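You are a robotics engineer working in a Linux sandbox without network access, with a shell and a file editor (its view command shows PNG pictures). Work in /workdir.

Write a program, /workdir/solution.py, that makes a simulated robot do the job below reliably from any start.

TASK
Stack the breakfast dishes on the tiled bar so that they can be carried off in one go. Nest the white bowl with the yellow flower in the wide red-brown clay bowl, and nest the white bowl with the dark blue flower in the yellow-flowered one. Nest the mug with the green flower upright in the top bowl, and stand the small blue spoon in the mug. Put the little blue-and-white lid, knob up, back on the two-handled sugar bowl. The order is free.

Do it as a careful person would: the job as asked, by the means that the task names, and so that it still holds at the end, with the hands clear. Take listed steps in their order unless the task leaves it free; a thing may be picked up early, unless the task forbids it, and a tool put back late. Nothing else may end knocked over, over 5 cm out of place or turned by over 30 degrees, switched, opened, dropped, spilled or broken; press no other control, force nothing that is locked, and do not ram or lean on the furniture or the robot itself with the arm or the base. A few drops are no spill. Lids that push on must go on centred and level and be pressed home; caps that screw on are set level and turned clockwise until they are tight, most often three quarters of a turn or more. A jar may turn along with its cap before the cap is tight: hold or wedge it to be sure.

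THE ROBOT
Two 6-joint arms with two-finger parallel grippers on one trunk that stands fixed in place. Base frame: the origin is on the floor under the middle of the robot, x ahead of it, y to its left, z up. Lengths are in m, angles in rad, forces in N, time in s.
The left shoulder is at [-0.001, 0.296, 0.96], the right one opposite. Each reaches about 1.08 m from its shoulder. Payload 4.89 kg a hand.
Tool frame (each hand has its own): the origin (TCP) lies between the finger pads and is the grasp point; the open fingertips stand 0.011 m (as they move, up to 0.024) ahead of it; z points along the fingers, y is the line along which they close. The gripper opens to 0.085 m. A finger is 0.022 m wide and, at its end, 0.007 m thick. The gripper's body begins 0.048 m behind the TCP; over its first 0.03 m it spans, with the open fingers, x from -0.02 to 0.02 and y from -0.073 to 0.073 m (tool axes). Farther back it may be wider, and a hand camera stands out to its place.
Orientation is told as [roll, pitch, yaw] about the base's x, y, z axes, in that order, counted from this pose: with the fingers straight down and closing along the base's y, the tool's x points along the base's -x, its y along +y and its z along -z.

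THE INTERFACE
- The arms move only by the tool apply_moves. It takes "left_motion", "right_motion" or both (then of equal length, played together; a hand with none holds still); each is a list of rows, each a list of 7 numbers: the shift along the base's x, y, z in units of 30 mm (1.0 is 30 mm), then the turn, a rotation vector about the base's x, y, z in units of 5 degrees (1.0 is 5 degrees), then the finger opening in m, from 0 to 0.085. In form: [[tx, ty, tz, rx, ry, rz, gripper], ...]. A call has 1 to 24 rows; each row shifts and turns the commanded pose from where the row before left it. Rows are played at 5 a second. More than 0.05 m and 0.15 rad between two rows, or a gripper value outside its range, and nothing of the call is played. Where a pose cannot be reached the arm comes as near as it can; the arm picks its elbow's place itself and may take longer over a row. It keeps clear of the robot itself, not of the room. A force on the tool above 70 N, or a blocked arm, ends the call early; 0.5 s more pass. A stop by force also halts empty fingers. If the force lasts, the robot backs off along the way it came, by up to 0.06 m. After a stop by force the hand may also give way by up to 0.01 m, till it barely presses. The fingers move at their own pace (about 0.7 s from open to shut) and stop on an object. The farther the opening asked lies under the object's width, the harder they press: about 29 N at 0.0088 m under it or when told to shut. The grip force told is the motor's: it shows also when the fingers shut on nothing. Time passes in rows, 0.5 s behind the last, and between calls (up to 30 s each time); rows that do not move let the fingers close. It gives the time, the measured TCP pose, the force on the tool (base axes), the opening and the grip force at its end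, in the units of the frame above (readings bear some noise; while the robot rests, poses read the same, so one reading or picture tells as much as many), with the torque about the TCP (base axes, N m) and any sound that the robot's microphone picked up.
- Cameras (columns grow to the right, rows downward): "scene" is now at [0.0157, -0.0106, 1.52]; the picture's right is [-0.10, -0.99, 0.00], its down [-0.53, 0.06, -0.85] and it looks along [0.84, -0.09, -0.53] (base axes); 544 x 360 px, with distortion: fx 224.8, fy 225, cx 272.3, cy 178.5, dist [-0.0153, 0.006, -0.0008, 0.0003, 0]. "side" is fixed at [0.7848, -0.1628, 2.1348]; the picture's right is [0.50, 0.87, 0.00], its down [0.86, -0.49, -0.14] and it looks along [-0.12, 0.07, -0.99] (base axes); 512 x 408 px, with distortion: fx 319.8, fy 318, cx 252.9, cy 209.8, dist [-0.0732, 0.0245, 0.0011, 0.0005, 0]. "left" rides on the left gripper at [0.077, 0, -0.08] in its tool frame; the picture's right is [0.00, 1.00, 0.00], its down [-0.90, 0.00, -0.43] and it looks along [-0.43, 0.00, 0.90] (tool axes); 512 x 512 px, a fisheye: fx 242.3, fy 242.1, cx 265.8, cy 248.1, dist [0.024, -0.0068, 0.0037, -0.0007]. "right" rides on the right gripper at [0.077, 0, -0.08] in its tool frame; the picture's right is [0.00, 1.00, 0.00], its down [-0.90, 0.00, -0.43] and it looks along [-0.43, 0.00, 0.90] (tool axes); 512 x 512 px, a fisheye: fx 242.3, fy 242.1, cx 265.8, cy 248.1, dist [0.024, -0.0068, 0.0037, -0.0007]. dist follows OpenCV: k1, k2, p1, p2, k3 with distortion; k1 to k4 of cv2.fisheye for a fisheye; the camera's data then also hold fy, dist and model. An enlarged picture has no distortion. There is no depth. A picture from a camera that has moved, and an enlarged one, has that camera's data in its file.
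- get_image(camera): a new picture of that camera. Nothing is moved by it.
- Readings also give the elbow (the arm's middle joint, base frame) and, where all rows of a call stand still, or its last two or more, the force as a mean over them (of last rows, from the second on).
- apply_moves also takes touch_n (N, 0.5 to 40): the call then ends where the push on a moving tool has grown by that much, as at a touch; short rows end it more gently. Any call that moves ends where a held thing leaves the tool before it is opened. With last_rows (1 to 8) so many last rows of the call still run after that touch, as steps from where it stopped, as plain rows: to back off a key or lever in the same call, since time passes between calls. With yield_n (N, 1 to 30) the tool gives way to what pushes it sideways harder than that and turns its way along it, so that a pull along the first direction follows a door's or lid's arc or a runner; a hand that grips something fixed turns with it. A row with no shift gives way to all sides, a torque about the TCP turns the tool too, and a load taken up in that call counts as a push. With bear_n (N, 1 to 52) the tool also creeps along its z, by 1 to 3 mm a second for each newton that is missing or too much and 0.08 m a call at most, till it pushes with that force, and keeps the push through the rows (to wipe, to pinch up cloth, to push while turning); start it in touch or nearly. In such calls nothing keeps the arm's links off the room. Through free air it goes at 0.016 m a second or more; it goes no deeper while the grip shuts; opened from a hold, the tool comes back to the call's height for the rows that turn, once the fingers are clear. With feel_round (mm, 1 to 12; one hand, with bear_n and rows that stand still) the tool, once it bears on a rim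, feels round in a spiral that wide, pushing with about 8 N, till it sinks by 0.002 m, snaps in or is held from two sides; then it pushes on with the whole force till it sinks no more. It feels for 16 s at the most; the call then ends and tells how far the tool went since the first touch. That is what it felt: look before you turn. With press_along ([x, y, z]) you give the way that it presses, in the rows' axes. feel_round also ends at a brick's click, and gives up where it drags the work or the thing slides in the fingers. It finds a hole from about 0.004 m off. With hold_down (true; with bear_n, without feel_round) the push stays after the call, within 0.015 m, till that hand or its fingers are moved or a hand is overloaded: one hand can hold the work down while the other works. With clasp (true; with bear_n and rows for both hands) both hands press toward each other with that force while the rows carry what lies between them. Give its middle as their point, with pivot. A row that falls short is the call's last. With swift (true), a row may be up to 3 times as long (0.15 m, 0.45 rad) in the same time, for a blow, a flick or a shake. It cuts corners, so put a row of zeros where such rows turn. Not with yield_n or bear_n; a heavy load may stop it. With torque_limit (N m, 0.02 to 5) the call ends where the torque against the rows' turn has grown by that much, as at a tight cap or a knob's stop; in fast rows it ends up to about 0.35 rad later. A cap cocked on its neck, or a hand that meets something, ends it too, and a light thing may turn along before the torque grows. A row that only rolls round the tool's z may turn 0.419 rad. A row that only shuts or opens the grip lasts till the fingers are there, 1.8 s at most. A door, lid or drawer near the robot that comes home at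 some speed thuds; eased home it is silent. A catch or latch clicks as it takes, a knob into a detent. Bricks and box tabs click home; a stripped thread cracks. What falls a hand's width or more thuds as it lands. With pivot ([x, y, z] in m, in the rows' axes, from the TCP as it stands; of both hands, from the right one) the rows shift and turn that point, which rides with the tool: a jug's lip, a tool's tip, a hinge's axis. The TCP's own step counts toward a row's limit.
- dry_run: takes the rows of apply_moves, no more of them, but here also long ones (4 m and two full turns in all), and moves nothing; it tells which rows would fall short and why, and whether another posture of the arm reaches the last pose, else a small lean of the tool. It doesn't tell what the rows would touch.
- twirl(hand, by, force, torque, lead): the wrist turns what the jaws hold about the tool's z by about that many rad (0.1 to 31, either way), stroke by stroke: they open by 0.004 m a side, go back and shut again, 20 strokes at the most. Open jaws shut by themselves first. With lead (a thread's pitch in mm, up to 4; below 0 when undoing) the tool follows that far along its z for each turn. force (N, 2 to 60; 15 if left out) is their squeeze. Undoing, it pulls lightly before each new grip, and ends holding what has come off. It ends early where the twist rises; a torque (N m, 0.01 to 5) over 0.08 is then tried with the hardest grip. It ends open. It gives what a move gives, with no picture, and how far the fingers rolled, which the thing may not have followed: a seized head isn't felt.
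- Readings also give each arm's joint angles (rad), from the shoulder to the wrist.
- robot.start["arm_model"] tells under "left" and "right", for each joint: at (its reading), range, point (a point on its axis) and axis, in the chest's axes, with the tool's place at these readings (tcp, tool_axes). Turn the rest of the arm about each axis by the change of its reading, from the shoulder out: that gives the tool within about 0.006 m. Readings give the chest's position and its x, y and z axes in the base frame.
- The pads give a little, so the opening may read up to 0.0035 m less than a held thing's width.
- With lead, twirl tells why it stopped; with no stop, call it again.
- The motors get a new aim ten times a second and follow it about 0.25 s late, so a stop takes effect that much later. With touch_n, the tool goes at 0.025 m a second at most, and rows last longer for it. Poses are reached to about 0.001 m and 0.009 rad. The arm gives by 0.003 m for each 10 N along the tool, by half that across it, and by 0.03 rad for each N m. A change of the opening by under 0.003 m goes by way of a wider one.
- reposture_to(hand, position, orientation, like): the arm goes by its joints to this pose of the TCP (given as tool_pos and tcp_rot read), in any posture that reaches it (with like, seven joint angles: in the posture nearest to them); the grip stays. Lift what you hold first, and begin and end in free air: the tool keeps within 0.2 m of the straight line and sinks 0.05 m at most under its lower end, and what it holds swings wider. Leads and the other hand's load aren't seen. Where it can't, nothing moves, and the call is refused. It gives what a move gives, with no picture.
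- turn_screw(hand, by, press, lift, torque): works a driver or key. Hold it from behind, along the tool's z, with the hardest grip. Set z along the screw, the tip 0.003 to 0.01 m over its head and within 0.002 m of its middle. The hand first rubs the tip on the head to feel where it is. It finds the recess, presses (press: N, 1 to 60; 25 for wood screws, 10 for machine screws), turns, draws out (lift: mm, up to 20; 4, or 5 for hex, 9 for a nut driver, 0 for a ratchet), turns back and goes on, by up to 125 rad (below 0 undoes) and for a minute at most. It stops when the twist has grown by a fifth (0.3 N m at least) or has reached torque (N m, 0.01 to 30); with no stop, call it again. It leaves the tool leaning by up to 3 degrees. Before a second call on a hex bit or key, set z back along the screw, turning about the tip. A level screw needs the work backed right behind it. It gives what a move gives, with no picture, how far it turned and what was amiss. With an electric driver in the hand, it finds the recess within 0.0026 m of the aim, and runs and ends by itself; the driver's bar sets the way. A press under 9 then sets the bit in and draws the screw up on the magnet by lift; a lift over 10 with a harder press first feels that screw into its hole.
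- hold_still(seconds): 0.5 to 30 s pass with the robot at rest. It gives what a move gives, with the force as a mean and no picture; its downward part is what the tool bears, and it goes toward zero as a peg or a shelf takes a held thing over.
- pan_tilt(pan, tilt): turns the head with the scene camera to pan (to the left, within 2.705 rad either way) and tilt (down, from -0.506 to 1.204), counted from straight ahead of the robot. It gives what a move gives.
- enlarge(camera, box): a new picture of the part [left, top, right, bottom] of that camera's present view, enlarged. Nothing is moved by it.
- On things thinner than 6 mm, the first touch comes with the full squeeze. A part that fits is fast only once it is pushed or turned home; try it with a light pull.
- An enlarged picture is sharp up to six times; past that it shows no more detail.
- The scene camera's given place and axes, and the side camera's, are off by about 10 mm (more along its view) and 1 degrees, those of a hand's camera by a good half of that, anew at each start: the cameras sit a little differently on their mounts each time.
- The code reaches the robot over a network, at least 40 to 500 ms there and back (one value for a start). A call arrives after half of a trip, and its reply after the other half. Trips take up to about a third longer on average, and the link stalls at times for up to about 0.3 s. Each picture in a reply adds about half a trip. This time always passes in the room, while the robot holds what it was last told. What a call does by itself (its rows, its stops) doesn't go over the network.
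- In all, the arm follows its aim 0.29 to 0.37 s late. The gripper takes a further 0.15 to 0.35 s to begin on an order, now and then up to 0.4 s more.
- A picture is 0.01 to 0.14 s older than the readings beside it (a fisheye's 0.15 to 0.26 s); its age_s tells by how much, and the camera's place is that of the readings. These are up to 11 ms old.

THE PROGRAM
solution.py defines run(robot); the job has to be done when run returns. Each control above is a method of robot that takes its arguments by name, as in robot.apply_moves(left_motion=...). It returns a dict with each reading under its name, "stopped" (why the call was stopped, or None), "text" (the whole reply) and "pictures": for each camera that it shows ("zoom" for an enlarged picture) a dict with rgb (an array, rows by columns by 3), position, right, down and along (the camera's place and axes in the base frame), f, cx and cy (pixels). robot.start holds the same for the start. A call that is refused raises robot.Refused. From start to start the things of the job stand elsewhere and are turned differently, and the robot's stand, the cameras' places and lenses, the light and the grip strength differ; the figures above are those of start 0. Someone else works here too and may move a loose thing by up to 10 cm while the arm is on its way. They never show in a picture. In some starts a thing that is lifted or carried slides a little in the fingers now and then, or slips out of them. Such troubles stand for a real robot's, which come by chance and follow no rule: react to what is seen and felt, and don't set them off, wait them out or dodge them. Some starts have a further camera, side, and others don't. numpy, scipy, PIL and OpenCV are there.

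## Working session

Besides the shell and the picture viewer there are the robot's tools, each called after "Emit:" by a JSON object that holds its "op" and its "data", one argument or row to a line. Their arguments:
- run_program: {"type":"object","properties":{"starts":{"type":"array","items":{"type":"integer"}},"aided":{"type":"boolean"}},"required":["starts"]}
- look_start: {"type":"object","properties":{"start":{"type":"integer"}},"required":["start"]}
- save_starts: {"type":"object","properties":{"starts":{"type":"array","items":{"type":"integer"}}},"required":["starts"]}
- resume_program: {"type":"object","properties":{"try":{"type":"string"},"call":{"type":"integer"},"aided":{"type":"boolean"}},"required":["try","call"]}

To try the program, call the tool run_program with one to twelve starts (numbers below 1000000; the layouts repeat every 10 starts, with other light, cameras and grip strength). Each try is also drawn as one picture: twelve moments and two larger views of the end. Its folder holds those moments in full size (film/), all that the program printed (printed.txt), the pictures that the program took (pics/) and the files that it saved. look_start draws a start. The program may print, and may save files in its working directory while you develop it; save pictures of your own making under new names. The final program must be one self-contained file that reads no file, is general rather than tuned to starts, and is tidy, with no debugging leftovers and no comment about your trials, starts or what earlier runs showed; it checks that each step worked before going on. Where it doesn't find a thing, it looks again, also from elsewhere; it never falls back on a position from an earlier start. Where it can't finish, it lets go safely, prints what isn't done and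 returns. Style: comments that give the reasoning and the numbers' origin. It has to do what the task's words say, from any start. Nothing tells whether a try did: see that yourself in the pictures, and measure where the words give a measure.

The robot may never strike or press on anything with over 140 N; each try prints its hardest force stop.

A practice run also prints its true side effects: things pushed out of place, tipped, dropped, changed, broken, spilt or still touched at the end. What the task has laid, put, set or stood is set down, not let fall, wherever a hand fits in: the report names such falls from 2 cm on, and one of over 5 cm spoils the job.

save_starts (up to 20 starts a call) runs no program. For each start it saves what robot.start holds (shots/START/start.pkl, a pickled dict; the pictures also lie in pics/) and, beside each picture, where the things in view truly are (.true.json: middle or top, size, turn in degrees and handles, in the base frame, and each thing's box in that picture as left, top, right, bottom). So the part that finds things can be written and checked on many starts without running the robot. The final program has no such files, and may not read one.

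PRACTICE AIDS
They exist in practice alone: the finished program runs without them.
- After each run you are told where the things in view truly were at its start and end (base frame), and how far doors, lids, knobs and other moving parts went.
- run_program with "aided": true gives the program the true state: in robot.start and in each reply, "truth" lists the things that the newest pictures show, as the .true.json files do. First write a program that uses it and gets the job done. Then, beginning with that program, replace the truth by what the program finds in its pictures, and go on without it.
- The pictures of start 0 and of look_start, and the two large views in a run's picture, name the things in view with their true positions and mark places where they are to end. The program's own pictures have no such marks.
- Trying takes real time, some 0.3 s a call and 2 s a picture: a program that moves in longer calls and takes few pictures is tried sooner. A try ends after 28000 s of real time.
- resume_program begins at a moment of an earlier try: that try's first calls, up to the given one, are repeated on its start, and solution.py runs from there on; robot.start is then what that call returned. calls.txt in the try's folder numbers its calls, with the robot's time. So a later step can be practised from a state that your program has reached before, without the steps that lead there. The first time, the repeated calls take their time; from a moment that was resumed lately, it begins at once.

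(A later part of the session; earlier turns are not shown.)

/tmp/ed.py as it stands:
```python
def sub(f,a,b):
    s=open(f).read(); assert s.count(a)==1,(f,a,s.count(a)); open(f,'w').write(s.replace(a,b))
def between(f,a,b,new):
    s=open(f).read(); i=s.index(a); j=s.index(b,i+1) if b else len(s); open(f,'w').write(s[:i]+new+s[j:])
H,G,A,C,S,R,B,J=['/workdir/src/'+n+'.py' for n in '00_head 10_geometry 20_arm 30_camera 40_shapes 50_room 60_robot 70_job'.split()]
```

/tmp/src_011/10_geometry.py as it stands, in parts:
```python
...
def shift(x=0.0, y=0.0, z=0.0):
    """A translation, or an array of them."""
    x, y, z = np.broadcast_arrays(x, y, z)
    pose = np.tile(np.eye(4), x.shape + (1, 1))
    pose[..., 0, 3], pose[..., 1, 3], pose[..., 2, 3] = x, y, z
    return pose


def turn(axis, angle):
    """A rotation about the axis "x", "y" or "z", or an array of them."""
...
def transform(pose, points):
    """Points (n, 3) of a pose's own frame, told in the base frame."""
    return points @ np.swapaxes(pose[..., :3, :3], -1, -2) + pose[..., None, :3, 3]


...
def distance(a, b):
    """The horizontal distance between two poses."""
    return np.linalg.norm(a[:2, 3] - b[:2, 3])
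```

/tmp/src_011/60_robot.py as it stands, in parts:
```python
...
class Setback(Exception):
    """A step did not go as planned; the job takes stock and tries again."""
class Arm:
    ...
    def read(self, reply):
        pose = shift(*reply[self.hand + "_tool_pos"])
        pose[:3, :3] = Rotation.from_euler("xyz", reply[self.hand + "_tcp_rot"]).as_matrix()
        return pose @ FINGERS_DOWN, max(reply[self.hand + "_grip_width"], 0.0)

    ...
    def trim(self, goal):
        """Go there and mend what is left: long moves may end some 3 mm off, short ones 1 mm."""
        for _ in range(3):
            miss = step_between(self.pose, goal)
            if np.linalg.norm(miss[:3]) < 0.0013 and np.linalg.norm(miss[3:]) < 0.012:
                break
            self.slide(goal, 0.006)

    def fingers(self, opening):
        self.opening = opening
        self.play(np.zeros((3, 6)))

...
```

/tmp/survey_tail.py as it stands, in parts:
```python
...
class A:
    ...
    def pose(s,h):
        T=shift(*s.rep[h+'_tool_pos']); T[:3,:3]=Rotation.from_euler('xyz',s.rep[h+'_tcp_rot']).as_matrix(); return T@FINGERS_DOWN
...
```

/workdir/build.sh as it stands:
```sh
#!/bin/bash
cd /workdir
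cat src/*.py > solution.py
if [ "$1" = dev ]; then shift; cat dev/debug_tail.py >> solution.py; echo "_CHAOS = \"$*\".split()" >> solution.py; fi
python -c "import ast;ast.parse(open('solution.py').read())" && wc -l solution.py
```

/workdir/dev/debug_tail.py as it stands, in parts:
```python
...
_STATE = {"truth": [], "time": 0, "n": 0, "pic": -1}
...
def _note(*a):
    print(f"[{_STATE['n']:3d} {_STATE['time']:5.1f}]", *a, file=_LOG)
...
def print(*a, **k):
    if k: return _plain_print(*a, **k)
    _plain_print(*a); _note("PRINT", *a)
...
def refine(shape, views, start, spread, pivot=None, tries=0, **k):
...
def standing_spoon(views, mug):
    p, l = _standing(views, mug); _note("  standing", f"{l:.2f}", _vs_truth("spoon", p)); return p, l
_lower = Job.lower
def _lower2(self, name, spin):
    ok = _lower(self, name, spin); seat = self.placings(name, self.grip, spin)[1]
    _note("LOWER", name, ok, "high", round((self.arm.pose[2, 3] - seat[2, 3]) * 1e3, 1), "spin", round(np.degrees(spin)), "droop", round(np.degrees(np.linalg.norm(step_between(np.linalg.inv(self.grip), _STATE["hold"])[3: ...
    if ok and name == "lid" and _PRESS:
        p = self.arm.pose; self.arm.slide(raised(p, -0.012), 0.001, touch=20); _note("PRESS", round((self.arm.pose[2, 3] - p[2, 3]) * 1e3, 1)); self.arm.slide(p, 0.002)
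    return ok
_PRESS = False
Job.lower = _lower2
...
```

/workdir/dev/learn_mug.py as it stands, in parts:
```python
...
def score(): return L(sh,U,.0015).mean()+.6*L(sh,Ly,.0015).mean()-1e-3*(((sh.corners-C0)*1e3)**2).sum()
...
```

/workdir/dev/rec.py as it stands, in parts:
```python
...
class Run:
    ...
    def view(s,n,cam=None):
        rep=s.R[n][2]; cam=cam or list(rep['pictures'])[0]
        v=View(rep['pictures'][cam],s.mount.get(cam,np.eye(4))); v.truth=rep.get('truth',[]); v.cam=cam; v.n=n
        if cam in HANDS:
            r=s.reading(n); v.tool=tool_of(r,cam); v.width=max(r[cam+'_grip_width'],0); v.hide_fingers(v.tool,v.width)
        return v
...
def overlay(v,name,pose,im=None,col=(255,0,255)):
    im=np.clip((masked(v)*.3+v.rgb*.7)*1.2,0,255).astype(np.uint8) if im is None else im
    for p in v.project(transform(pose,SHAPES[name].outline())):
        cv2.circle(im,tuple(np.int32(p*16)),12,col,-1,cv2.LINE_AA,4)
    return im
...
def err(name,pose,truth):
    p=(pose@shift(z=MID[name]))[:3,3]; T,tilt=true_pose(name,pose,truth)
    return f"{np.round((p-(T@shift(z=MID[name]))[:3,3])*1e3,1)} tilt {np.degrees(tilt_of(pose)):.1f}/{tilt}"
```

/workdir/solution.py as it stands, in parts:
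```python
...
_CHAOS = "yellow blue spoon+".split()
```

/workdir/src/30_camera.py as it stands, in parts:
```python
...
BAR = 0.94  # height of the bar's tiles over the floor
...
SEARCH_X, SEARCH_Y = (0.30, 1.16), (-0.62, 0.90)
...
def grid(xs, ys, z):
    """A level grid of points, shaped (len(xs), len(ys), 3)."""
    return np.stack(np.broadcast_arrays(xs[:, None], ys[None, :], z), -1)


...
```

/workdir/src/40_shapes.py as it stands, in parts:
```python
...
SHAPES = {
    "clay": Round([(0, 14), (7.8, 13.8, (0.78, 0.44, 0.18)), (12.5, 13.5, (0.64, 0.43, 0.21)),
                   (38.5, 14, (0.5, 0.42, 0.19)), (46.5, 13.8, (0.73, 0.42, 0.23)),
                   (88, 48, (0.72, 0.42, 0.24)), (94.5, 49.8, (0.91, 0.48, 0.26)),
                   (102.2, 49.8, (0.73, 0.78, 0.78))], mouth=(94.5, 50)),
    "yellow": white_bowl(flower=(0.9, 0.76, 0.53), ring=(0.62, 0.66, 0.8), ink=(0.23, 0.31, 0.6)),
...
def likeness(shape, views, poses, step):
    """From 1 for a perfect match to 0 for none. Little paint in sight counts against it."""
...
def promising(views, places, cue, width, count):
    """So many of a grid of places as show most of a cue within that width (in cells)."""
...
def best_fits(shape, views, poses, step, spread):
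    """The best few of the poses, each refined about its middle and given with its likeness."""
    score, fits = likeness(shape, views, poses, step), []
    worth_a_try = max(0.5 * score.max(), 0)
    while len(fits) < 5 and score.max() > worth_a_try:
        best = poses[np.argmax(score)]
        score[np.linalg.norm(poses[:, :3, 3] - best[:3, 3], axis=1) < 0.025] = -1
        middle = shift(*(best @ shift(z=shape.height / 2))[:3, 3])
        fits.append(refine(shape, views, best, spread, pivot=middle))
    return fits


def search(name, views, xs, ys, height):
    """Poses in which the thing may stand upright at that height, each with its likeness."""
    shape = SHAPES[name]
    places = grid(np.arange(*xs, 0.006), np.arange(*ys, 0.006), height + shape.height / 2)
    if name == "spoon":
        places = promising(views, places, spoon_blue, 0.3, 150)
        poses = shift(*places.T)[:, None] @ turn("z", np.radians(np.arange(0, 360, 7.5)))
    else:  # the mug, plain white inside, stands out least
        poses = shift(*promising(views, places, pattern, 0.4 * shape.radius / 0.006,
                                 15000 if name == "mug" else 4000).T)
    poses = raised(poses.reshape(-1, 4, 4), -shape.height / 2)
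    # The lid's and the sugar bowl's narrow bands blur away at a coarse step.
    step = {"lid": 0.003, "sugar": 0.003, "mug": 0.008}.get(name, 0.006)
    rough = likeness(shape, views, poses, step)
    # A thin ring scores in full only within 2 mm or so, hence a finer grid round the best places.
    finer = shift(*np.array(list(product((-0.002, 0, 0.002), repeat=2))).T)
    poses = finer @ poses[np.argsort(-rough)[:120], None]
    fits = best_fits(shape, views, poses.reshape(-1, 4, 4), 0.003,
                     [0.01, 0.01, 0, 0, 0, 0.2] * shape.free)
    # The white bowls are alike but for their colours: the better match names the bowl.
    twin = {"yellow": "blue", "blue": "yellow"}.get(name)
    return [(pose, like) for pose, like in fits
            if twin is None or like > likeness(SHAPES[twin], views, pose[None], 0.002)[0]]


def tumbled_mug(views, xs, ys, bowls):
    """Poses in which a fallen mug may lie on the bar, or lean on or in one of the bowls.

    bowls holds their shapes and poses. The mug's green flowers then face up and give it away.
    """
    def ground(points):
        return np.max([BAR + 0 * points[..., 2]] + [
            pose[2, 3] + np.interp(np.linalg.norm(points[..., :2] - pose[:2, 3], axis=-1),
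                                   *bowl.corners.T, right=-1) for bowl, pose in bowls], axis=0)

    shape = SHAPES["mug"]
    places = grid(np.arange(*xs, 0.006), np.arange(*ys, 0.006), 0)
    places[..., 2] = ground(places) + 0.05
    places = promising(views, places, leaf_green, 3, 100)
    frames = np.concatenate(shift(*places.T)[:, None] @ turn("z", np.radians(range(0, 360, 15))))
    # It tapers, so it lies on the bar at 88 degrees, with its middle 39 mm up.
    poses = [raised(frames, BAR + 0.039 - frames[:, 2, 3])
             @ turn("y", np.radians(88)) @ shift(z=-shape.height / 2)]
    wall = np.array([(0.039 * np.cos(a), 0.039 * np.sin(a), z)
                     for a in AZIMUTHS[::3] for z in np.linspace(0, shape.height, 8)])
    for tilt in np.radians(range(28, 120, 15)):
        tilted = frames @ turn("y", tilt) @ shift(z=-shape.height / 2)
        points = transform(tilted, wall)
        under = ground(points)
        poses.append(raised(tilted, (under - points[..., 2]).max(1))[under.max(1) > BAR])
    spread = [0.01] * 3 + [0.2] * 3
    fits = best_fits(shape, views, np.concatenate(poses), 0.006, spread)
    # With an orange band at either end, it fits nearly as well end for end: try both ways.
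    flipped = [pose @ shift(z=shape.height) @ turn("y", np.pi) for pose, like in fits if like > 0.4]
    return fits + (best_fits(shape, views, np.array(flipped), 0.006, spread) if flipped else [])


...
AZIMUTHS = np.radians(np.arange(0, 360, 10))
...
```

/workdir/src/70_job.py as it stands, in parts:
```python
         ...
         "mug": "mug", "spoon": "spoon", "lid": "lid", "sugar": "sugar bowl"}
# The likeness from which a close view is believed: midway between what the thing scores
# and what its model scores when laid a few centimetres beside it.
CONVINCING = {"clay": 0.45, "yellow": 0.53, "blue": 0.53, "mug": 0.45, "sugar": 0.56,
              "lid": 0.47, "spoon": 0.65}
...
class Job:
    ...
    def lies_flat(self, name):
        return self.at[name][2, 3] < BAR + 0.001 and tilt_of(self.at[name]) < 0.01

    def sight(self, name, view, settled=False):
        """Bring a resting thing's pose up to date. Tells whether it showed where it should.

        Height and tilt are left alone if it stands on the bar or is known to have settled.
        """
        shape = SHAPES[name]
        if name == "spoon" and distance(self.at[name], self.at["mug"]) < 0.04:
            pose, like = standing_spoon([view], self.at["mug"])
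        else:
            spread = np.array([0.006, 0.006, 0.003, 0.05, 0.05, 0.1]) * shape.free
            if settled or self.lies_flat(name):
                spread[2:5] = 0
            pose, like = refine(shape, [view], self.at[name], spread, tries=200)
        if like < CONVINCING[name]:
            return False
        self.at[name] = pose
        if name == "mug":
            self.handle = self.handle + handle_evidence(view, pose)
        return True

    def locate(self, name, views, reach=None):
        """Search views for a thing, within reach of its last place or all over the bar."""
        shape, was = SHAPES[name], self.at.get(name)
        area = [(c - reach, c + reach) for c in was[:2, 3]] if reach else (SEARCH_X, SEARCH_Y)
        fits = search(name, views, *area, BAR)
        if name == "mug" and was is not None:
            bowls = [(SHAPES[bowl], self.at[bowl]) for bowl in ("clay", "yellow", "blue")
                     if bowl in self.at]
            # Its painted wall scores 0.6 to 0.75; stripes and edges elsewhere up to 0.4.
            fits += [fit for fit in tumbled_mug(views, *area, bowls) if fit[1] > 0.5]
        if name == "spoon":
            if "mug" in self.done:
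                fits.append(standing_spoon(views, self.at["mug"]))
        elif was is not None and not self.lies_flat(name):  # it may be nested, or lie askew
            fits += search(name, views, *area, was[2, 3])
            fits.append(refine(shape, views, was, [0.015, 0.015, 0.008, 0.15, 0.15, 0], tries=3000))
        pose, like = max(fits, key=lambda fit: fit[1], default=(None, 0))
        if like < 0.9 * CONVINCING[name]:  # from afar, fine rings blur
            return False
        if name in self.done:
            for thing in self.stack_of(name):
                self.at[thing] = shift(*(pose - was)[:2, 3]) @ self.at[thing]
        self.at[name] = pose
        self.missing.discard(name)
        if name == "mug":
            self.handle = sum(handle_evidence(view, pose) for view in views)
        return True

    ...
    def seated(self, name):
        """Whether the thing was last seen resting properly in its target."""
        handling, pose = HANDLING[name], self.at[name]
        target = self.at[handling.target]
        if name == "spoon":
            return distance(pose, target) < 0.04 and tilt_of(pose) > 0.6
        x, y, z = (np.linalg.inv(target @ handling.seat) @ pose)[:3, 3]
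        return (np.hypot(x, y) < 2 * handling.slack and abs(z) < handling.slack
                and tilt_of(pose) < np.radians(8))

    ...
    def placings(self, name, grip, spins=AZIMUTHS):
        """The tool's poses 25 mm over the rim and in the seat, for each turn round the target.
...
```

```bash
cd /workdir; grep -h "left the\|slid " runs/*/printed.txt | grep -v practice | sort | uniq -c | sort -rn | head; grep -l "left the tool;\|left the fingers" runs/*/printed.txt; ls runs | wc -l
cat > /tmp/sp.py <<'EOF'
import sys; sys.path.insert(0,'/workdir/dev')
from rec import *
r=Run('016_start81'); V=[r.view(n) for n in (149,151,153,155,157)]
bowls=[(SHAPES['clay'],shift(.546,-.029,BAR)),(SHAPES['yellow'],shift(.548,-.04,BAR+.014)),(SHAPES['blue'],shift(.548,-.041,BAR+.029))]
def ground(points,bowls):
    return np.max([BAR + 0 * points[..., 2]] + [
            pose[2, 3] + np.interp(np.linalg.norm(points[..., :2] - pose[:2, 3], axis=-1),
                                   *bowl.corners.T, right=-1) for bowl, pose in bowls], axis=0)
def tumbled_spoon(views, xs, ys, bowls):
    xs, ys = np.arange(*xs, 0.006), np.arange(*ys, 0.006)
    places = np.stack([grid(xs, ys, BAR + z) for z in np.arange(0.012, 0.11, 0.006)], 2)
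    frames = shift(*promising(views, places, spoon_blue, 0.3, 300).T)[:, None] @ turn("z", AZIMUTHS)
    poses = (frames[:, :, None] @ turn("y", np.radians(range(-48, 49, 8)))).reshape(-1, 4, 4)
    points = transform(poses, np.outer(np.linspace(-0.07, 0.07, 24), (1, 0, 0)))
    gaps = (points[..., 2] - ground(points, bowls)).reshape(-1, 2, 12).min(2)
    ok=(abs(gaps) < 0.008).all(1); print(ok.sum(),len(ok))
    return best_fits(SHAPES["spoon"], views, poses[ok], 0.004, [.006,.006,.006,.1,.1,.1])
for k in (2,3,4,5):
    t=time.time()
    f=tumbled_spoon(V[:k],(.33,.77),(-.26,.18),bowls)
    print(k,round(time.time()-t,1))
    for p,l in f: print('  ',round(l,2),p[:3,3],p[:3,0],p[:3,1])
p=max(f,key=lambda f:f[1])[0]
print([likeness(SHAPES['spoon'],[v],p[None],.002) for v in V])
ims=[overlay(v,'spoon',p) for v in V]
cv2.imwrite('/tmp/a.png',np.hstack(ims[:3])[...,::-1])
EOF
OMP_NUM_THREADS=1 python /tmp/sp.py
```

```text
      3 Setback: stopped in row 8 (left hand): the held thing left the tool; the commanded pose is now the measured one.
      3 Setback: stopped in row 7 (left hand): the held thing left the tool; the commanded pose is now the measured one.
      2 Setback: stopped in row 4 (right hand): the held thing left the tool; the commanded pose is now the measured one.
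      1 the left hand was stopped: stopped in row 8 (left hand): the held thing left the tool; the commanded pose is now the measured one
      1 the left hand was stopped: stopped in row 1 (left hand): the held thing left the tool; the commanded pose is now the measured one
      1 Setback: the yellow-flowered bowl has slid 5 mm out of the fingers.
      1 Setback: the spoon has left the fingers.
      1 Setback: the mug has slid 9 mm out of the fingers.
      1 Setback: stopped in row 9 (left hand): the held thing left the tool; the commanded pose is now the measured one.
      1 Setback: stopped in row 8 (right hand): the held thing left the tool; the commanded pose is now the measured one.
runs/004_start0/printed.txt
runs/008_start33/printed.txt
runs/008_start34/printed.txt
runs/008_start36/printed.txt
runs/010_start43/printed.txt
runs/010_start45/printed.txt
runs/010_start47/printed.txt
runs/011_start43/printed.txt
runs/011_start51/printed.txt
runs/012_start57/printed.txt
runs/013_start59/printed.txt
runs/015_start70/printed.txt
runs/016_start76/printed.txt
runs/016_start77/printed.txt
71
4780 140400
2 3.2
   0.69 [0.5109 0.0242 1.0266] [-0.017  -0.8287 -0.5595] [ 0.8481  0.2845 -0.4471]
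   0.67 [ 0.5148 -0.1086  1.024 ] [ 0.5068 -0.5421 -0.6702] [0.767  0.6385 0.0636]
   0.34 [0.5498 0.0684 0.9913] [-0.5653 -0.6824  0.4635] [ 0.6864 -0.7007 -0.1945]
   0.39 [ 0.5308 -0.1277  0.9931] [-0.5691  0.4742  0.6717] [-0.6717 -0.7394 -0.0471]
   0.33 [0.5093 0.0036 1.0112] [ 0.4052  0.9    -0.1606] [-0.8144  0.4352  0.3838]
5396 140400
3 4.0
   0.59 [0.5113 0.0262 1.027 ] [0.0938 0.8354 0.5416] [-0.9672 -0.0526  0.2487]
   0.59 [0.5112 0.0261 1.0269] [0.0941 0.8363 0.5401] [-0.9652 -0.0563  0.2553]
7714 140400
4 6.3
   0.58 [0.5112 0.027  1.0279] [0.0851 0.828  0.5543] [-0.9592 -0.0825  0.2706]
   0.18 [ 0.4785 -0.0089  1.0249] [ 0.5977  0.8004 -0.046 ] [-0.7932  0.5987  0.1113]
8620 140400
5 7.5
   0.58 [0.5112 0.027  1.0279] [0.0851 0.828  0.5543] [-0.9592 -0.0825  0.2706]
   0.18 [ 0.4785 -0.0089  1.0249] [ 0.5977  0.8004 -0.046 ] [-0.7932  0.5987  0.1113]
[array([0.5383]), array([0.4831]), array([0.7945]), array([0.5016]), array([0.])]
```

View /tmp/a.png

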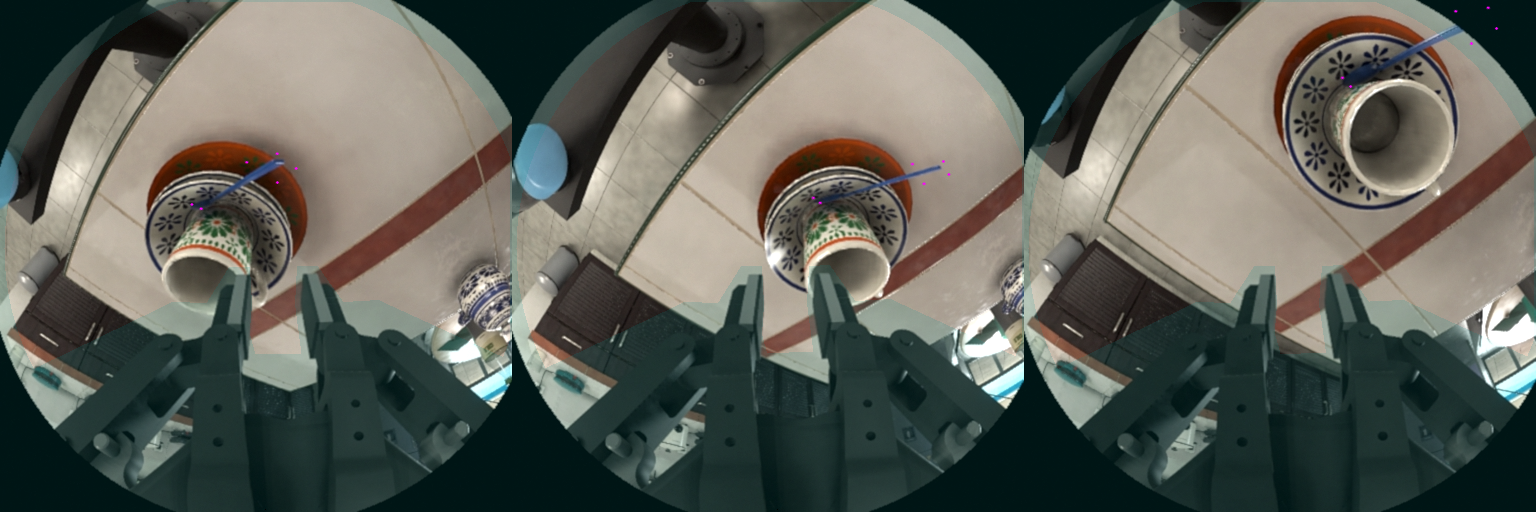

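```bash
cd /workdir; for d in 004_start0 008_start33 008_start34 008_start36 010_start43 010_start45 010_start47 011_start43 011_start51 012_start57 013_start59 015_start70 016_start77; do echo "== $d"; grep -B3 -A1 "apply\|rows.*left the tool" runs/$d/trace.txt 2>/dev/null| grep -v "  fit" | cut -c1-170 | grep -c "left the tool"; grep "left the tool;\|HOLD\|CHAOS\|left the fingers" runs/$d/trace.txt 2>/dev/null | grep -B1 "PRINT" | grep -v PRINT | cut -c1-60; done
```

```text
== 004_start0
0
== 008_start33
2
[119 309.6] left 15 rows  [0.6385, 0.4273, 1.0038] F [0.0, 0
== 008_start34
2
[117 309.0] left 8 rows  [0.5116, 0.5558, 1.0062] F [-0.49, 
== 008_start36
1
== 010_start43
2
[270 699.8] left 16 rows  [0.6663, 0.2659, 1.2058] F [-0.3, 
== 010_start45
4
[108 299.2] right 16 rows  [0.8661, -0.0869, 1.1586] F [-1.6
--
[192 494.0] left 21 rows  [0.4752, 0.1793, 1.1739] F [0.6, 1
== 010_start47
2
[146 352.7] left 8 rows  [0.8866, -0.0513, 1.0549] F [0.13, 
== 011_start43
4
[102 265.9] left 16 rows  [0.6362, 0.0442, 1.158] F [0.5, 1.
--
[119 304.9] left 16 rows  [0.6105, -0.043, 1.1903] F [-0.1, 
== 011_start51
2
[109 258.6] left 16 rows  [0.6135, 0.1496, 1.1845] F [0.8, 0
== 012_start57
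6
[222 694.7] left 7 rows  [0.4318, 0.463, 1.0024] F [-0.13, 0
--
[241 734.6] left 7 rows  [0.4308, 0.4629, 1.0015] F [-0.39, 
--
[279 811.3] left 7 rows  [0.4746, 0.2408, 1.0] F [-0.02, 0.3
== 013_start59
2
[ 40 147.5] right 12 rows  [0.5907, -0.2535, 1.0771] F [-0.4
== 015_start70
2
[119 338.6] left 15 rows  [0.5751, 0.1991, 1.0419] F [0.3, 0
[126 351.7] HOLD spoon left lean 15 rel 15 az -180 handle 19
== 016_start77
2
[134 327.0] left 12 rows  [0.9246, 0.0728, 1.1421] F [-0.6, 
```

```bash
cd /workdir; cp -r src /tmp/src_016; cat > /tmp/e1.py <<'EOF'
exec(open('/tmp/ed.py').read())
between(S,'''    fits = best_fits(shape, views, poses.reshape(-1, 4, 4), 0.003,''','''def tumbled_mug''','''    return best_fits(shape, views, poses.reshape(-1, 4, 4), 0.003,
                     [0.01, 0.01, 0, 0, 0, 0.2] * shape.free)


def ground(points, bowls):
    """The height of what is under each point: the bar, or one of the bowls (shape and pose)."""
    return np.max([BAR + 0 * points[..., 2]] + [
        pose[2, 3] + np.interp(np.linalg.norm(points[..., :2] - pose[:2, 3], axis=-1),
                               *bowl.corners.T, right=-1) for bowl, pose in bowls], axis=0)


def tumbled_spoon(views, xs, ys, bowls):
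    """Poses in which a fallen spoon may lean on or in one of the bowls, its heavy end down."""
    xs, ys = np.arange(*xs, 0.006), np.arange(*ys, 0.006)
    places = np.stack([grid(xs, ys, BAR + z) for z in np.arange(0.012, 0.11, 0.006)], 2)
    frames = shift(*promising(views, places, spoon_blue, 0.3, 300).T)[:, None] @ turn("z", AZIMUTHS)
    poses = (frames[:, :, None] @ turn("y", np.radians(range(-8, 57, 8)))).reshape(-1, 4, 4)
    # Either half has to rest on something, to within the step of the search.
    points = transform(poses, np.outer(np.linspace(-0.07, 0.07, 24), (1, 0, 0)))
    gaps = (points[..., 2] - ground(points, bowls)).reshape(-1, 2, 12).min(2)
    return best_fits(SHAPES["spoon"], views, poses[(abs(gaps) < 0.008).all(1)], 0.004,
                     [0.006] * 3 + [0.1] * 3)


''')
between(S,'''    """Poses in which a fallen mug may lie on the bar, or lean on or in one of the bowls.
''','''    shape = SHAPES["mug"]
    places = grid''','''    """Poses in which a fallen mug may lie on the bar, or lean on or in one of the bowls.

    Its green flowers then face up and give it away.
    """
''')
sub(S,'ground(places) + 0.05','ground(places, bowls) + 0.05')
sub(S,'under = ground(points)','under = ground(points, bowls)')
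sub(S,'''    score, fits = likeness(shape, views, poses, step), []
    worth_a_try = max(0.5 * score.max(), 0)
    while len(fits) < 5 and score.max() > worth_a_try:''','''    score, fits = likeness(shape, views, poses, step), []
    worth_a_try = 0.5 * score.max(initial=0)
    while len(fits) < 5 and score.max(initial=0) > worth_a_try:''')
between(J,'''    def locate(self, name, views, reach=None):''','''        pose, like = max(fits, key=lambda fit: fit[1], default''','''    def fits_off_the_bar(self, name, views, area, upright):
        """How a thing may lie if it is nested or has fallen, given its fits upright on the bar."""
        shape, was, fits = SHAPES[name], self.at[name], []
        bowls = [(SHAPES[bowl], self.at[bowl]) for bowl in BOWLS if bowl in self.at]
        in_doubt = all(like < CONVINCING[name] + 0.1 for _, like in upright)
        if name == "spoon":
            if "mug" in self.done:
                fits.append(standing_spoon(views, self.at["mug"]))
            if in_doubt and len(views) > 2:  # from just two sides, a blue rim can pass for it
                fits += tumbled_spoon(views, *area, bowls)
            return fits
        if not self.lies_flat(name):
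            fits += search(name, views, *area, was[2, 3])
            fits.append(refine(shape, views, was, [0.015, 0.015, 0.008, 0.15, 0.15, 0], tries=3000))
        if name == "mug":
            # Its painted wall scores 0.6 to 0.75; stripes and edges elsewhere up to 0.4.
            fits += [fit for fit in tumbled_mug(views, *area, bowls) if fit[1] > 0.5]
        elif name in TWINS:
            # Leaning on another's rim, a bowl tilts by up to 30 degrees about its own mouth.
            fits += [refine(shape, views, pose, [0.012, 0.012, 0.01, 0.25, 0.25, 0],
                            pose @ shift(z=0.045), 3000, steps=(0.008, 0.004, 0.002))
                     for pose, like in upright + fits if like < CONVINCING[name] + 0.1]
        return fits

    def locate(self, name, views, reach=None):
        """Search views for a thing, within reach of its last place or all over the bar."""
        shape, was = SHAPES[name], self.at.get(name)
        area = [(c - reach, c + reach) for c in was[:2, 3]] if reach else (SEARCH_X, SEARCH_Y)
        fits = search(name, views, *area, BAR)
        if was is not None:
            fits += self.fits_off_the_bar(name, views, area, fits)
        if name in TWINS:  # the better match names the bowl
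            fits = [(pose, like) for pose, like in fits
                    if like > likeness(SHAPES[TWINS[name]], views, pose[None], 0.002)[0]]
''')
sub(J,'''        shape, was = SHAPES[name], self.at.get(name)
        area =''','''        was = self.at.get(name)
        area =''')
sub(J,'''# The likeness from which a close''','''BOWLS = ("clay", "yellow", "blue")
TWINS = {"yellow": "blue", "blue": "yellow"}  # alike but for their colours
# The likeness from which a close''')
EOF
python /tmp/e1.py; cat > /tmp/loc.py <<'EOF'
import sys; sys.path.insert(0,'/workdir/dev')
from rec import *
def job(at,done):
    j=Job.__new__(Job); j.at=at; j.done=set(done); j.missing=set(); j.handle=0*AZIMUTHS; return j
r=Run('016_start76'); V=[r.view(n) for n in (63,65)]
print([(t['name'],t.get('centre'),t.get('tilt')) for t in V[0].truth if 'bowl' in t['name']])
import re
L=open(r.dir+'/trace.txt').read().split('\n')
print('\n'.join(l[:150] for l in L[46:76] if 'fit' in l))
EOF
OMP_NUM_THREADS=1 python /tmp/loc.py
```

```text
[('talavera bowl', [0.556, -0.022, 0.983], 0), ('talavera bowl', [0.671, -0.107, 0.979], 25), ('sugar bowl lid', [0.827, -0.002, 0.974], 0), ('sugar bowl', [0.97, 0.138, 0.985], 0), ('clay bowl', [0.561, -0.022, 0.965], 0)]
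[ 47 160.6]   fit best_fits yellow 0.55 at [ 0.5835 -0.0352  0.94  ] tilt 0.0 ERR [  8.5  -0.2 -14. ] truetilt 0
[ 47 160.6]   fit best_fits yellow 0.87 at [ 0.5764 -0.0344  0.954 ] tilt 0.0 ERR [1.4 0.6 0. ] truetilt 0
[ 47 160.6]   fit locate yellow 0.87 at [ 0.5765 -0.0346  0.9543] tilt 0.5 ERR [1.3 0.6 0.3] truetilt 0
[ 49 173.5]   fit sight blue 0.85 at [ 0.8202 -0.2169  0.94  ] tilt 0.0 ERR [1.2 0.1 0. ] truetilt 0
[ 53 181.9]   fit sight blue 0.85 at [ 0.8199 -0.2167  0.94  ] tilt 0.0 ERR [0.9 0.3 0. ] truetilt 0
[ 56 187.6]   fit look blue 0.93 at [ 0.8182 -0.2154  0.9739] tilt 4.1 ERR [0.2 0.7 0.8] truetilt 4
[ 65 209.0]   fit locate blue 0.69 at [ 0.5578 -0.0216  0.9543] tilt 0.5 ERR [1.6 0.5 0.3] truetilt 0
```

```bash
cd /workdir; cat > /tmp/loc.py <<'EOF'
import sys; sys.path.insert(0,'/workdir/dev')
from rec import *
def job(at,done):
    j=Job.__new__(Job); j.at=at; j.done=set(done); j.missing=set(); j.handle=0*AZIMUTHS; return j
r=Run('016_start76'); V=[r.view(n) for n in (63,65)]
for was in (shift(.576,-.034,.969),shift(.66,-.1,BAR)):
    j=job(dict(clay=shift(.561,-.022,BAR),yellow=shift(.576,-.034,.954),blue=was),['yellow'])
    t=time.time(); print(j.locate('blue',V,.22),j.at['blue'][:3,3],err('blue',j.at['blue'],V[0].truth),time.time()-t)
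r=Run('016_start81'); V=[r.view(n) for n in (149,151,153,155,157)]
for k in (2,3,4,5):
    j=job(dict(clay=shift(.546,-.029,BAR),yellow=shift(.548,-.04,BAR+.014),blue=shift(.548,-.041,BAR+.029),mug=shift(.548,-.042,.987),spoon=shift(.55,0,BAR)),['yellow','blue','mug'])
    t=time.time(); print(j.locate('spoon',V[:k],.22),j.at['spoon'][:3,3],j.at['spoon'][:3,0],time.time()-t)
    print([round(l,2) for p,l in j.fits_off_the_bar('spoon',V[:k],((.33,.77),(-.22,.22)),[])], [round(refine(SHAPES['spoon'],[v],j.at['spoon'],np.array([0.006, 0.006, 0.003, 0.05, 0.05, 0.1]),tries=200)[1],2) for v in V])
EOF
OMP_NUM_THREADS=1 python /tmp/loc.py
```

```text
True [ 0.6617 -0.0999  0.9528] [1.  0.7 0.1] tilt 24.8/25 23.81122350692749
True [ 0.6621 -0.1     0.9523] [ 1.4  0.6 -0.4] tilt 24.7/25 9.035810470581055
False [0.55 0.   0.94] [1. 0. 0.] 1.874004602432251
[np.float64(0.04)] [np.float64(0.06), np.float64(0.09), np.float64(0.07), np.float64(0.19), np.float64(0.0)]
True [0.5111 0.0241 1.0261] [-0.0188 -0.8302 -0.5572] 6.03698205947876
[np.float64(0.07), np.float64(0.68), np.float64(0.3)] [np.float64(0.69), np.float64(0.72), np.float64(0.63), np.float64(0.56), np.float64(0.0)]
True [0.5111 0.0241 1.0262] [-0.0205 -0.831  -0.5559] 9.20027780532837
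[np.float64(0.09), np.float64(0.66), np.float64(0.18), np.float64(0.25)] [np.float64(0.69), np.float64(0.72), np.float64(0.63), np.float64(0.56), np.float64(0.0)]
True [0.5111 0.0241 1.0262] [-0.0205 -0.831  -0.5559] 10.163106679916382
[np.float64(0.09), np.float64(0.66), np.float64(0.18), np.float64(0.25)] [np.float64(0.69), np.float64(0.72), np.float64(0.63), np.float64(0.56), np.float64(0.0)]
```

```bash
cd /workdir; cat > /tmp/e2.py <<'EOF'
exec(open('/tmp/ed.py').read())
sub(J,'distance(self.at[name], self.at["mug"]) < 0.04','distance(self.at[name], self.at["mug"]) < 0.03')
sub(J,'return distance(pose, target) < 0.04 and','return distance(pose, target) < 0.03 and')
sub('/workdir/dev/debug_tail.py','''def _lower2(self, name, spin):
''','''def _lower2(self, name, spin):
    if name + "@" in _CHAOS:
        _CHAOS.remove(name + "@"); a = _STATE["rng"].uniform(0, 7); d = _STATE["rng"].uniform(.05, .09)
        self.arm.trim(shift(d * np.cos(a), d * np.sin(a)) @ self.placings(name, self.grip, spin)[0]); _note("CHAOS drop aside", round(d, 3))
        self.arm.fingers(min(self.arm.width + .02, .085)); self.arm.fingers(0)
        raise Setback("practice drop")
''')
EOF
python /tmp/e2.py; ./build.sh dev spoon@
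```

```text
1752 solution.py
```

Emit:
{"op": "run_program", "data": {
  "starts": [82,83,84,85,86,87],
  "aided": true
}}

```text
start 82: the program ran to its end; ended at 509 s after 177 calls; force stops 0; side effects: none; picture: runs/017_start82/film.png
truly, at the start (base frame, m): talavera bowl middle [0.507, -0.23, 0.969], turned -59.0 degrees; talavera bowl middle [0.962, -0.083, 0.969], turned -95.0 degrees; talavera mug middle [0.464, 0.529, 0.986], turned 123.0 degrees; enamel spoon middle [0.507, 0.696, 0.942], turned 114.0 degrees; talavera mug top [0.473, 0.514, 0.944], turned 123.0 degrees; sugar bowl lid middle [0.733, 0.017, 0.974], turned 123.0 degrees; sugar bowl middle [0.973, 0.247, 0.985], turned 85.0 degrees; clay bowl middle [0.464, 0.099, 0.965], turned 0.0 degrees
truly, at the end (base frame, m): talavera bowl middle [0.463, 0.101, 0.983], turned -59.0 degrees; talavera bowl middle [0.463, 0.1, 0.998], turned -65.0 degrees; talavera mug middle [0.468, 0.117, 1.031], turned 72.0 degrees; enamel spoon middle [0.43, 0.012, 1.002], turned 28.0 degrees; talavera mug top [0.463, 0.1, 0.989], turned 72.0 degrees; sugar bowl lid middle [0.973, 0.247, 1.058], turned 143.0 degrees; sugar bowl middle [0.973, 0.247, 0.985], turned 85.0 degrees
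Looking round for the yellow-flowered bowl.
Setback: practice drop.
Looking round for the spoon.
Setback: no hand can get at the spoon.
Setback: no hand can get at the spoon.
Setback: no hand can get at the spoon.
Setback: no hand can get at the spoon.
Setback: no hand can get at the spoon.
Setback: no hand can get at the spoon.
Setback: no hand can get at the spoon.
Setback: no hand can get at the spoon.
Setback: no hand can get at the spoon.
Setback: no hand can get at the spoon.
Setback: no hand can get at the spoon.
Done: yellow-flowered bowl to clay bowl.
Done: blue-flowered bowl to yellow-flowered bowl.
Done: lid to sugar bowl.
Done: mug to blue-flowered bowl.
NOT done: spoon to mug.

start 83: the program ran to its end; ended at 361 s after 137 calls; force stops 0; side effects: none; picture: runs/017_start83/film.png
truly, at the start (base frame, m): talavera bowl middle [0.625, -0.32, 0.969], turned -5.0 degrees; talavera bowl middle [1.04, -0.299, 0.969], turned 51.0 degrees; talavera mug middle [0.688, 0.18, 0.986], turned -45.0 degrees; enamel spoon middle [0.588, 0.431, 0.942], turned 176.0 degrees; talavera mug top [0.676, 0.192, 0.944], turned -45.0 degrees; sugar bowl lid middle [0.931, -0.096, 0.974], turned -102.0 degrees; sugar bowl middle [0.973, 0.194, 0.985], turned 167.0 degrees; clay bowl middle [0.664, -0.113, 0.965], turned -83.0 degrees
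truly, at the end (base frame, m): talavera bowl middle [0.664, -0.112, 0.983], turned 4.0 degrees; talavera bowl middle [0.663, -0.113, 0.998], turned 73.0 degrees; talavera mug middle [0.668, -0.129, 1.031], turned -72.0 degrees; enamel spoon middle [0.793, -0.062, 0.942], turned 102.0 degrees; talavera mug top [0.663, -0.113, 0.989], turned -72.0 degrees; sugar bowl lid middle [0.972, 0.195, 1.058], turned -43.0 degrees; sugar bowl middle [0.973, 0.194, 0.985], turned 167.0 degrees
Setback: practice drop.
Looking round for the spoon.
Setback: no hand can get at the spoon.
Setback: no hand can get at the spoon.
Setback: no hand can get at the spoon.
Setback: no hand can get at the spoon.
Setback: no hand can get at the spoon.
Setback: no hand can get at the spoon.
Setback: no hand can get at the spoon.
Setback: no hand can get at the spoon.
Setback: no hand can get at the spoon.
Setback: no hand can get at the spoon.
Setback: no hand can get at the spoon.
Done: yellow-flowered bowl to clay bowl.
Done: blue-flowered bowl to yellow-flowered bowl.
Done: lid to sugar bowl.
Done: mug to blue-flowered bowl.
NOT done: spoon to mug.

start 84: the program ran to its end; ended at 399 s after 160 calls; force stops 0; side effects: none; picture: runs/017_start84/film.png
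truly, at the start (base frame, m): talavera bowl middle [0.533, -0.268, 0.969], turned -125.0 degrees; talavera bowl middle [0.839, -0.201, 0.969], turned 94.0 degrees; talavera mug middle [0.563, 0.283, 0.986], turned 35.0 degrees; enamel spoon middle [0.523, 0.51, 0.942], turned -76.0 degrees; talavera mug top [0.549, 0.273, 0.944], turned 35.0 degrees; sugar bowl lid middle [0.804, -0.005, 0.974], turned -98.0 degrees; sugar bowl middle [0.897, 0.159, 0.985], turned -142.0 degrees; ceramic elephant middle [0.722, 0.553, 1.041], turned -66.0 degrees; clay bowl middle [0.506, -0.02, 0.965], turned -90.0 degrees
truly, at the end (base frame, m): talavera bowl middle [0.504, -0.019, 0.983], turned -104.0 degrees; talavera bowl middle [0.504, -0.019, 0.998], turned 113.0 degrees; talavera mug middle [0.52, -0.018, 1.032], turned 5.0 degrees; enamel spoon middle [0.509, -0.012, 1.047], turned -134.0 degrees; talavera mug top [0.502, -0.019, 0.99], turned 5.0 degrees; sugar bowl lid middle [0.897, 0.159, 1.058], turned -90.0 degrees; sugar bowl middle [0.897, 0.159, 0.985], turned -142.0 degrees
Looking round for the lid.
Setback: practice drop.
Looking round for the spoon.
Done: yellow-flowered bowl to clay bowl.
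Done: blue-flowered bowl to yellow-flowered bowl.
Done: lid to sugar bowl.
Done: mug to blue-flowered bowl.
Done: spoon to mug.

start 85: the program crashed; ended at 298 s after 127 calls; force stops 0; side effects: none; picture: runs/017_start85/film.png
truly, at the start (base frame, m): talavera bowl middle [0.638, -0.335, 0.969], turned 97.0 degrees; talavera bowl middle [0.958, -0.366, 0.969], turned -159.0 degrees; talavera mug middle [0.447, 0.32, 0.986], turned -169.0 degrees; enamel spoon middle [0.632, 0.292, 0.942], turned -136.0 degrees; talavera mug top [0.464, 0.323, 0.944], turned -169.0 degrees; sugar bowl lid middle [0.851, -0.161, 0.974], turned 122.0 degrees; sugar bowl middle [0.936, 0.116, 0.985], turned -51.0 degrees; clay bowl middle [0.588, -0.115, 0.965], turned -105.0 degrees
truly, at the end (base frame, m): talavera bowl middle [0.588, -0.114, 0.983], turned 118.0 degrees; talavera bowl middle [0.588, -0.114, 0.998], turned -139.0 degrees; talavera mug middle [0.574, -0.106, 1.032], turned 152.0 degrees; enamel spoon middle [0.632, 0.292, 0.942], turned -136.0 degrees; talavera mug top [0.589, -0.114, 0.99], turned 152.0 degrees; sugar bowl lid middle [0.936, 0.116, 1.058], turned -148.0 degrees; sugar bowl middle [0.936, 0.116, 0.985], turned -51.0 degrees; clay bowl middle [0.588, -0.115, 0.965], turned -105.0 degrees
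Setback: stopped in row 8 (left hand): the held thing left the tool; the commanded pose is now the measured one.
Looking round for the lid.
solution.py:1715: RuntimeWarning: invalid value encountered in arccos
  _note("HOLD", name, h, "lean", round(np.degrees(np.arccos(-t[2, 2]))), "rel", round(np.degrees(np.arccos(-hold.tool[2, 2]))), "az", round(np.degrees(np.arctan2(hold.tool[1, 3], hold.tool[0, 3]))), "handle", 10 * np.argmax(self.handle), "joints", np.round(joints_for(h, t), 1)); return h, hold
Traceback (most recent call last):
  File "solution.py", line 1749, in run
    _run(_Robot(robot))
    ~~~~^^^^^^^^^^^^^^^
  File "solution.py", line 1633, in run
    Job(robot).work()
    ~~~~~~~~~~~~~~~^^
  File "solution.py", line 1624, in work
    self.attempt(self.step, due[0])
    ~~~~~~~~~~~~^^^^^^^^^^^^^^^^^^^
  File "solution.py", line 1605, in attempt
    action(*things)
    ~~~~~~^^^^^^^^^
  File "solution.py", line 1589, in step
    self.take(name)
    ~~~~~~~~~^^^^^^
  File "solution.py", line 1469, in take
    if not any(self.approach(name) for _ in range(4)):
           ~~~^^^^^^^^^^^^^^^^^^^^^^^^^^^^^^^^^^^^^^^
  File "solution.py", line 1469, in <genexpr>
    if not any(self.approach(name) for _ in range(4)):
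               ~~~~~~~~~~~~~^^^^^^
  File "solution.py", line 1444, in approach
    hand, self.hold = self.choose_hold(name)
                      ~~~~~~~~~~~~~~~~^^^^^^
  File "solution.py", line 1715, in _choose2
    _note("HOLD", name, h, "lean", round(np.degrees(np.arccos(-t[2, 2]))), "rel", round(np.degrees(np.arccos(-hold.tool[2, 2]))), "az", round(np.degrees(np.arctan2(hold.tool[1, 3], hold.tool[0, 3]))), "handle", 10 * np.argmax(self.handle), "joints", np.round(joints_for(h, t), 1)); return h, hold
                                   ~~~~~^^^^^^^^^^^^^^^^^^^^^^^^^^^^^^^^^
ValueError: cannot convert float NaN to integer

start 86: the program ran to its end; ended at 476 s after 184 calls; force stops 0; side effects: none; picture: runs/017_start86/film.png
truly, at the start (base frame, m): talavera bowl middle [0.614, -0.274, 0.969], turned -98.0 degrees; talavera bowl middle [0.819, -0.217, 0.969], turned 13.0 degrees; talavera mug middle [0.473, 0.281, 0.986], turned 152.0 degrees; enamel spoon middle [0.63, 0.297, 0.942], turned -88.0 degrees; talavera mug top [0.488, 0.273, 0.944], turned 152.0 degrees; sugar bowl lid middle [0.827, -0.002, 0.974], turned 171.0 degrees; sugar bowl middle [0.97, 0.138, 0.985], turned 97.0 degrees; clay bowl middle [0.563, -0.023, 0.965], turned -4.0 degrees
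truly, at the end (base frame, m): talavera bowl middle [0.562, -0.023, 0.983], turned -78.0 degrees; talavera bowl middle [0.563, -0.024, 0.998], turned 33.0 degrees; talavera mug middle [0.554, -0.01, 1.031], turned 123.0 degrees; enamel spoon middle [0.634, -0.054, 1.033], turned 126.0 degrees; talavera mug top [0.563, -0.023, 0.989], turned 123.0 degrees; sugar bowl lid middle [0.97, 0.139, 1.058], turned -169.0 degrees; sugar bowl middle [0.97, 0.138, 0.985], turned 97.0 degrees
Setback: practice drop.
Looking round for the spoon.
Setback: the spoon is nowhere to be seen.
Done: yellow-flowered bowl to clay bowl.
Done: blue-flowered bowl to yellow-flowered bowl.
Done: lid to sugar bowl.
Done: mug to blue-flowered bowl.
NOT done: spoon to mug.

start 87: the program ran to its end; ended at 480 s after 189 calls; force stops 0; side effects: enamel spoon on the floor; picture: runs/017_start87/film.png
truly, at the start (base frame, m): talavera bowl middle [0.614, -0.355, 0.969], turned -128.0 degrees; talavera bowl middle [0.907, -0.256, 0.969], turned -47.0 degrees; talavera mug middle [0.465, 0.274, 0.986], turned 98.0 degrees; enamel spoon middle [0.47, 0.499, 0.942], turned 42.0 degrees; talavera mug top [0.467, 0.257, 0.944], turned 98.0 degrees; sugar bowl lid middle [0.894, -0.052, 0.974], turned 11.0 degrees; sugar bowl middle [0.949, 0.131, 0.985], turned 173.0 degrees; clay bowl middle [0.514, -0.092, 0.965], turned 80.0 degrees
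truly, at the end (base frame, m): talavera bowl middle [0.512, -0.091, 0.983], turned -98.0 degrees; talavera bowl middle [0.512, -0.09, 0.998], turned -28.0 degrees; talavera mug middle [0.519, -0.074, 1.031], turned 68.0 degrees; enamel spoon middle [0.268, 0.095, 0.002], turned -62.0 degrees; talavera mug top [0.512, -0.09, 0.989], turned 68.0 degrees; sugar bowl lid middle [0.948, 0.13, 1.058], turned 21.0 degrees; sugar bowl middle [0.949, 0.131, 0.985], turned 173.0 degrees
Setback: practice drop.
Looking round for the spoon.
Setback: the spoon is nowhere to be seen.
Done: yellow-flowered bowl to clay bowl.
Done: blue-flowered bowl to yellow-flowered bowl.
Done: lid to sugar bowl.
Done: mug to blue-flowered bowl.
NOT done: spoon to mug.
```

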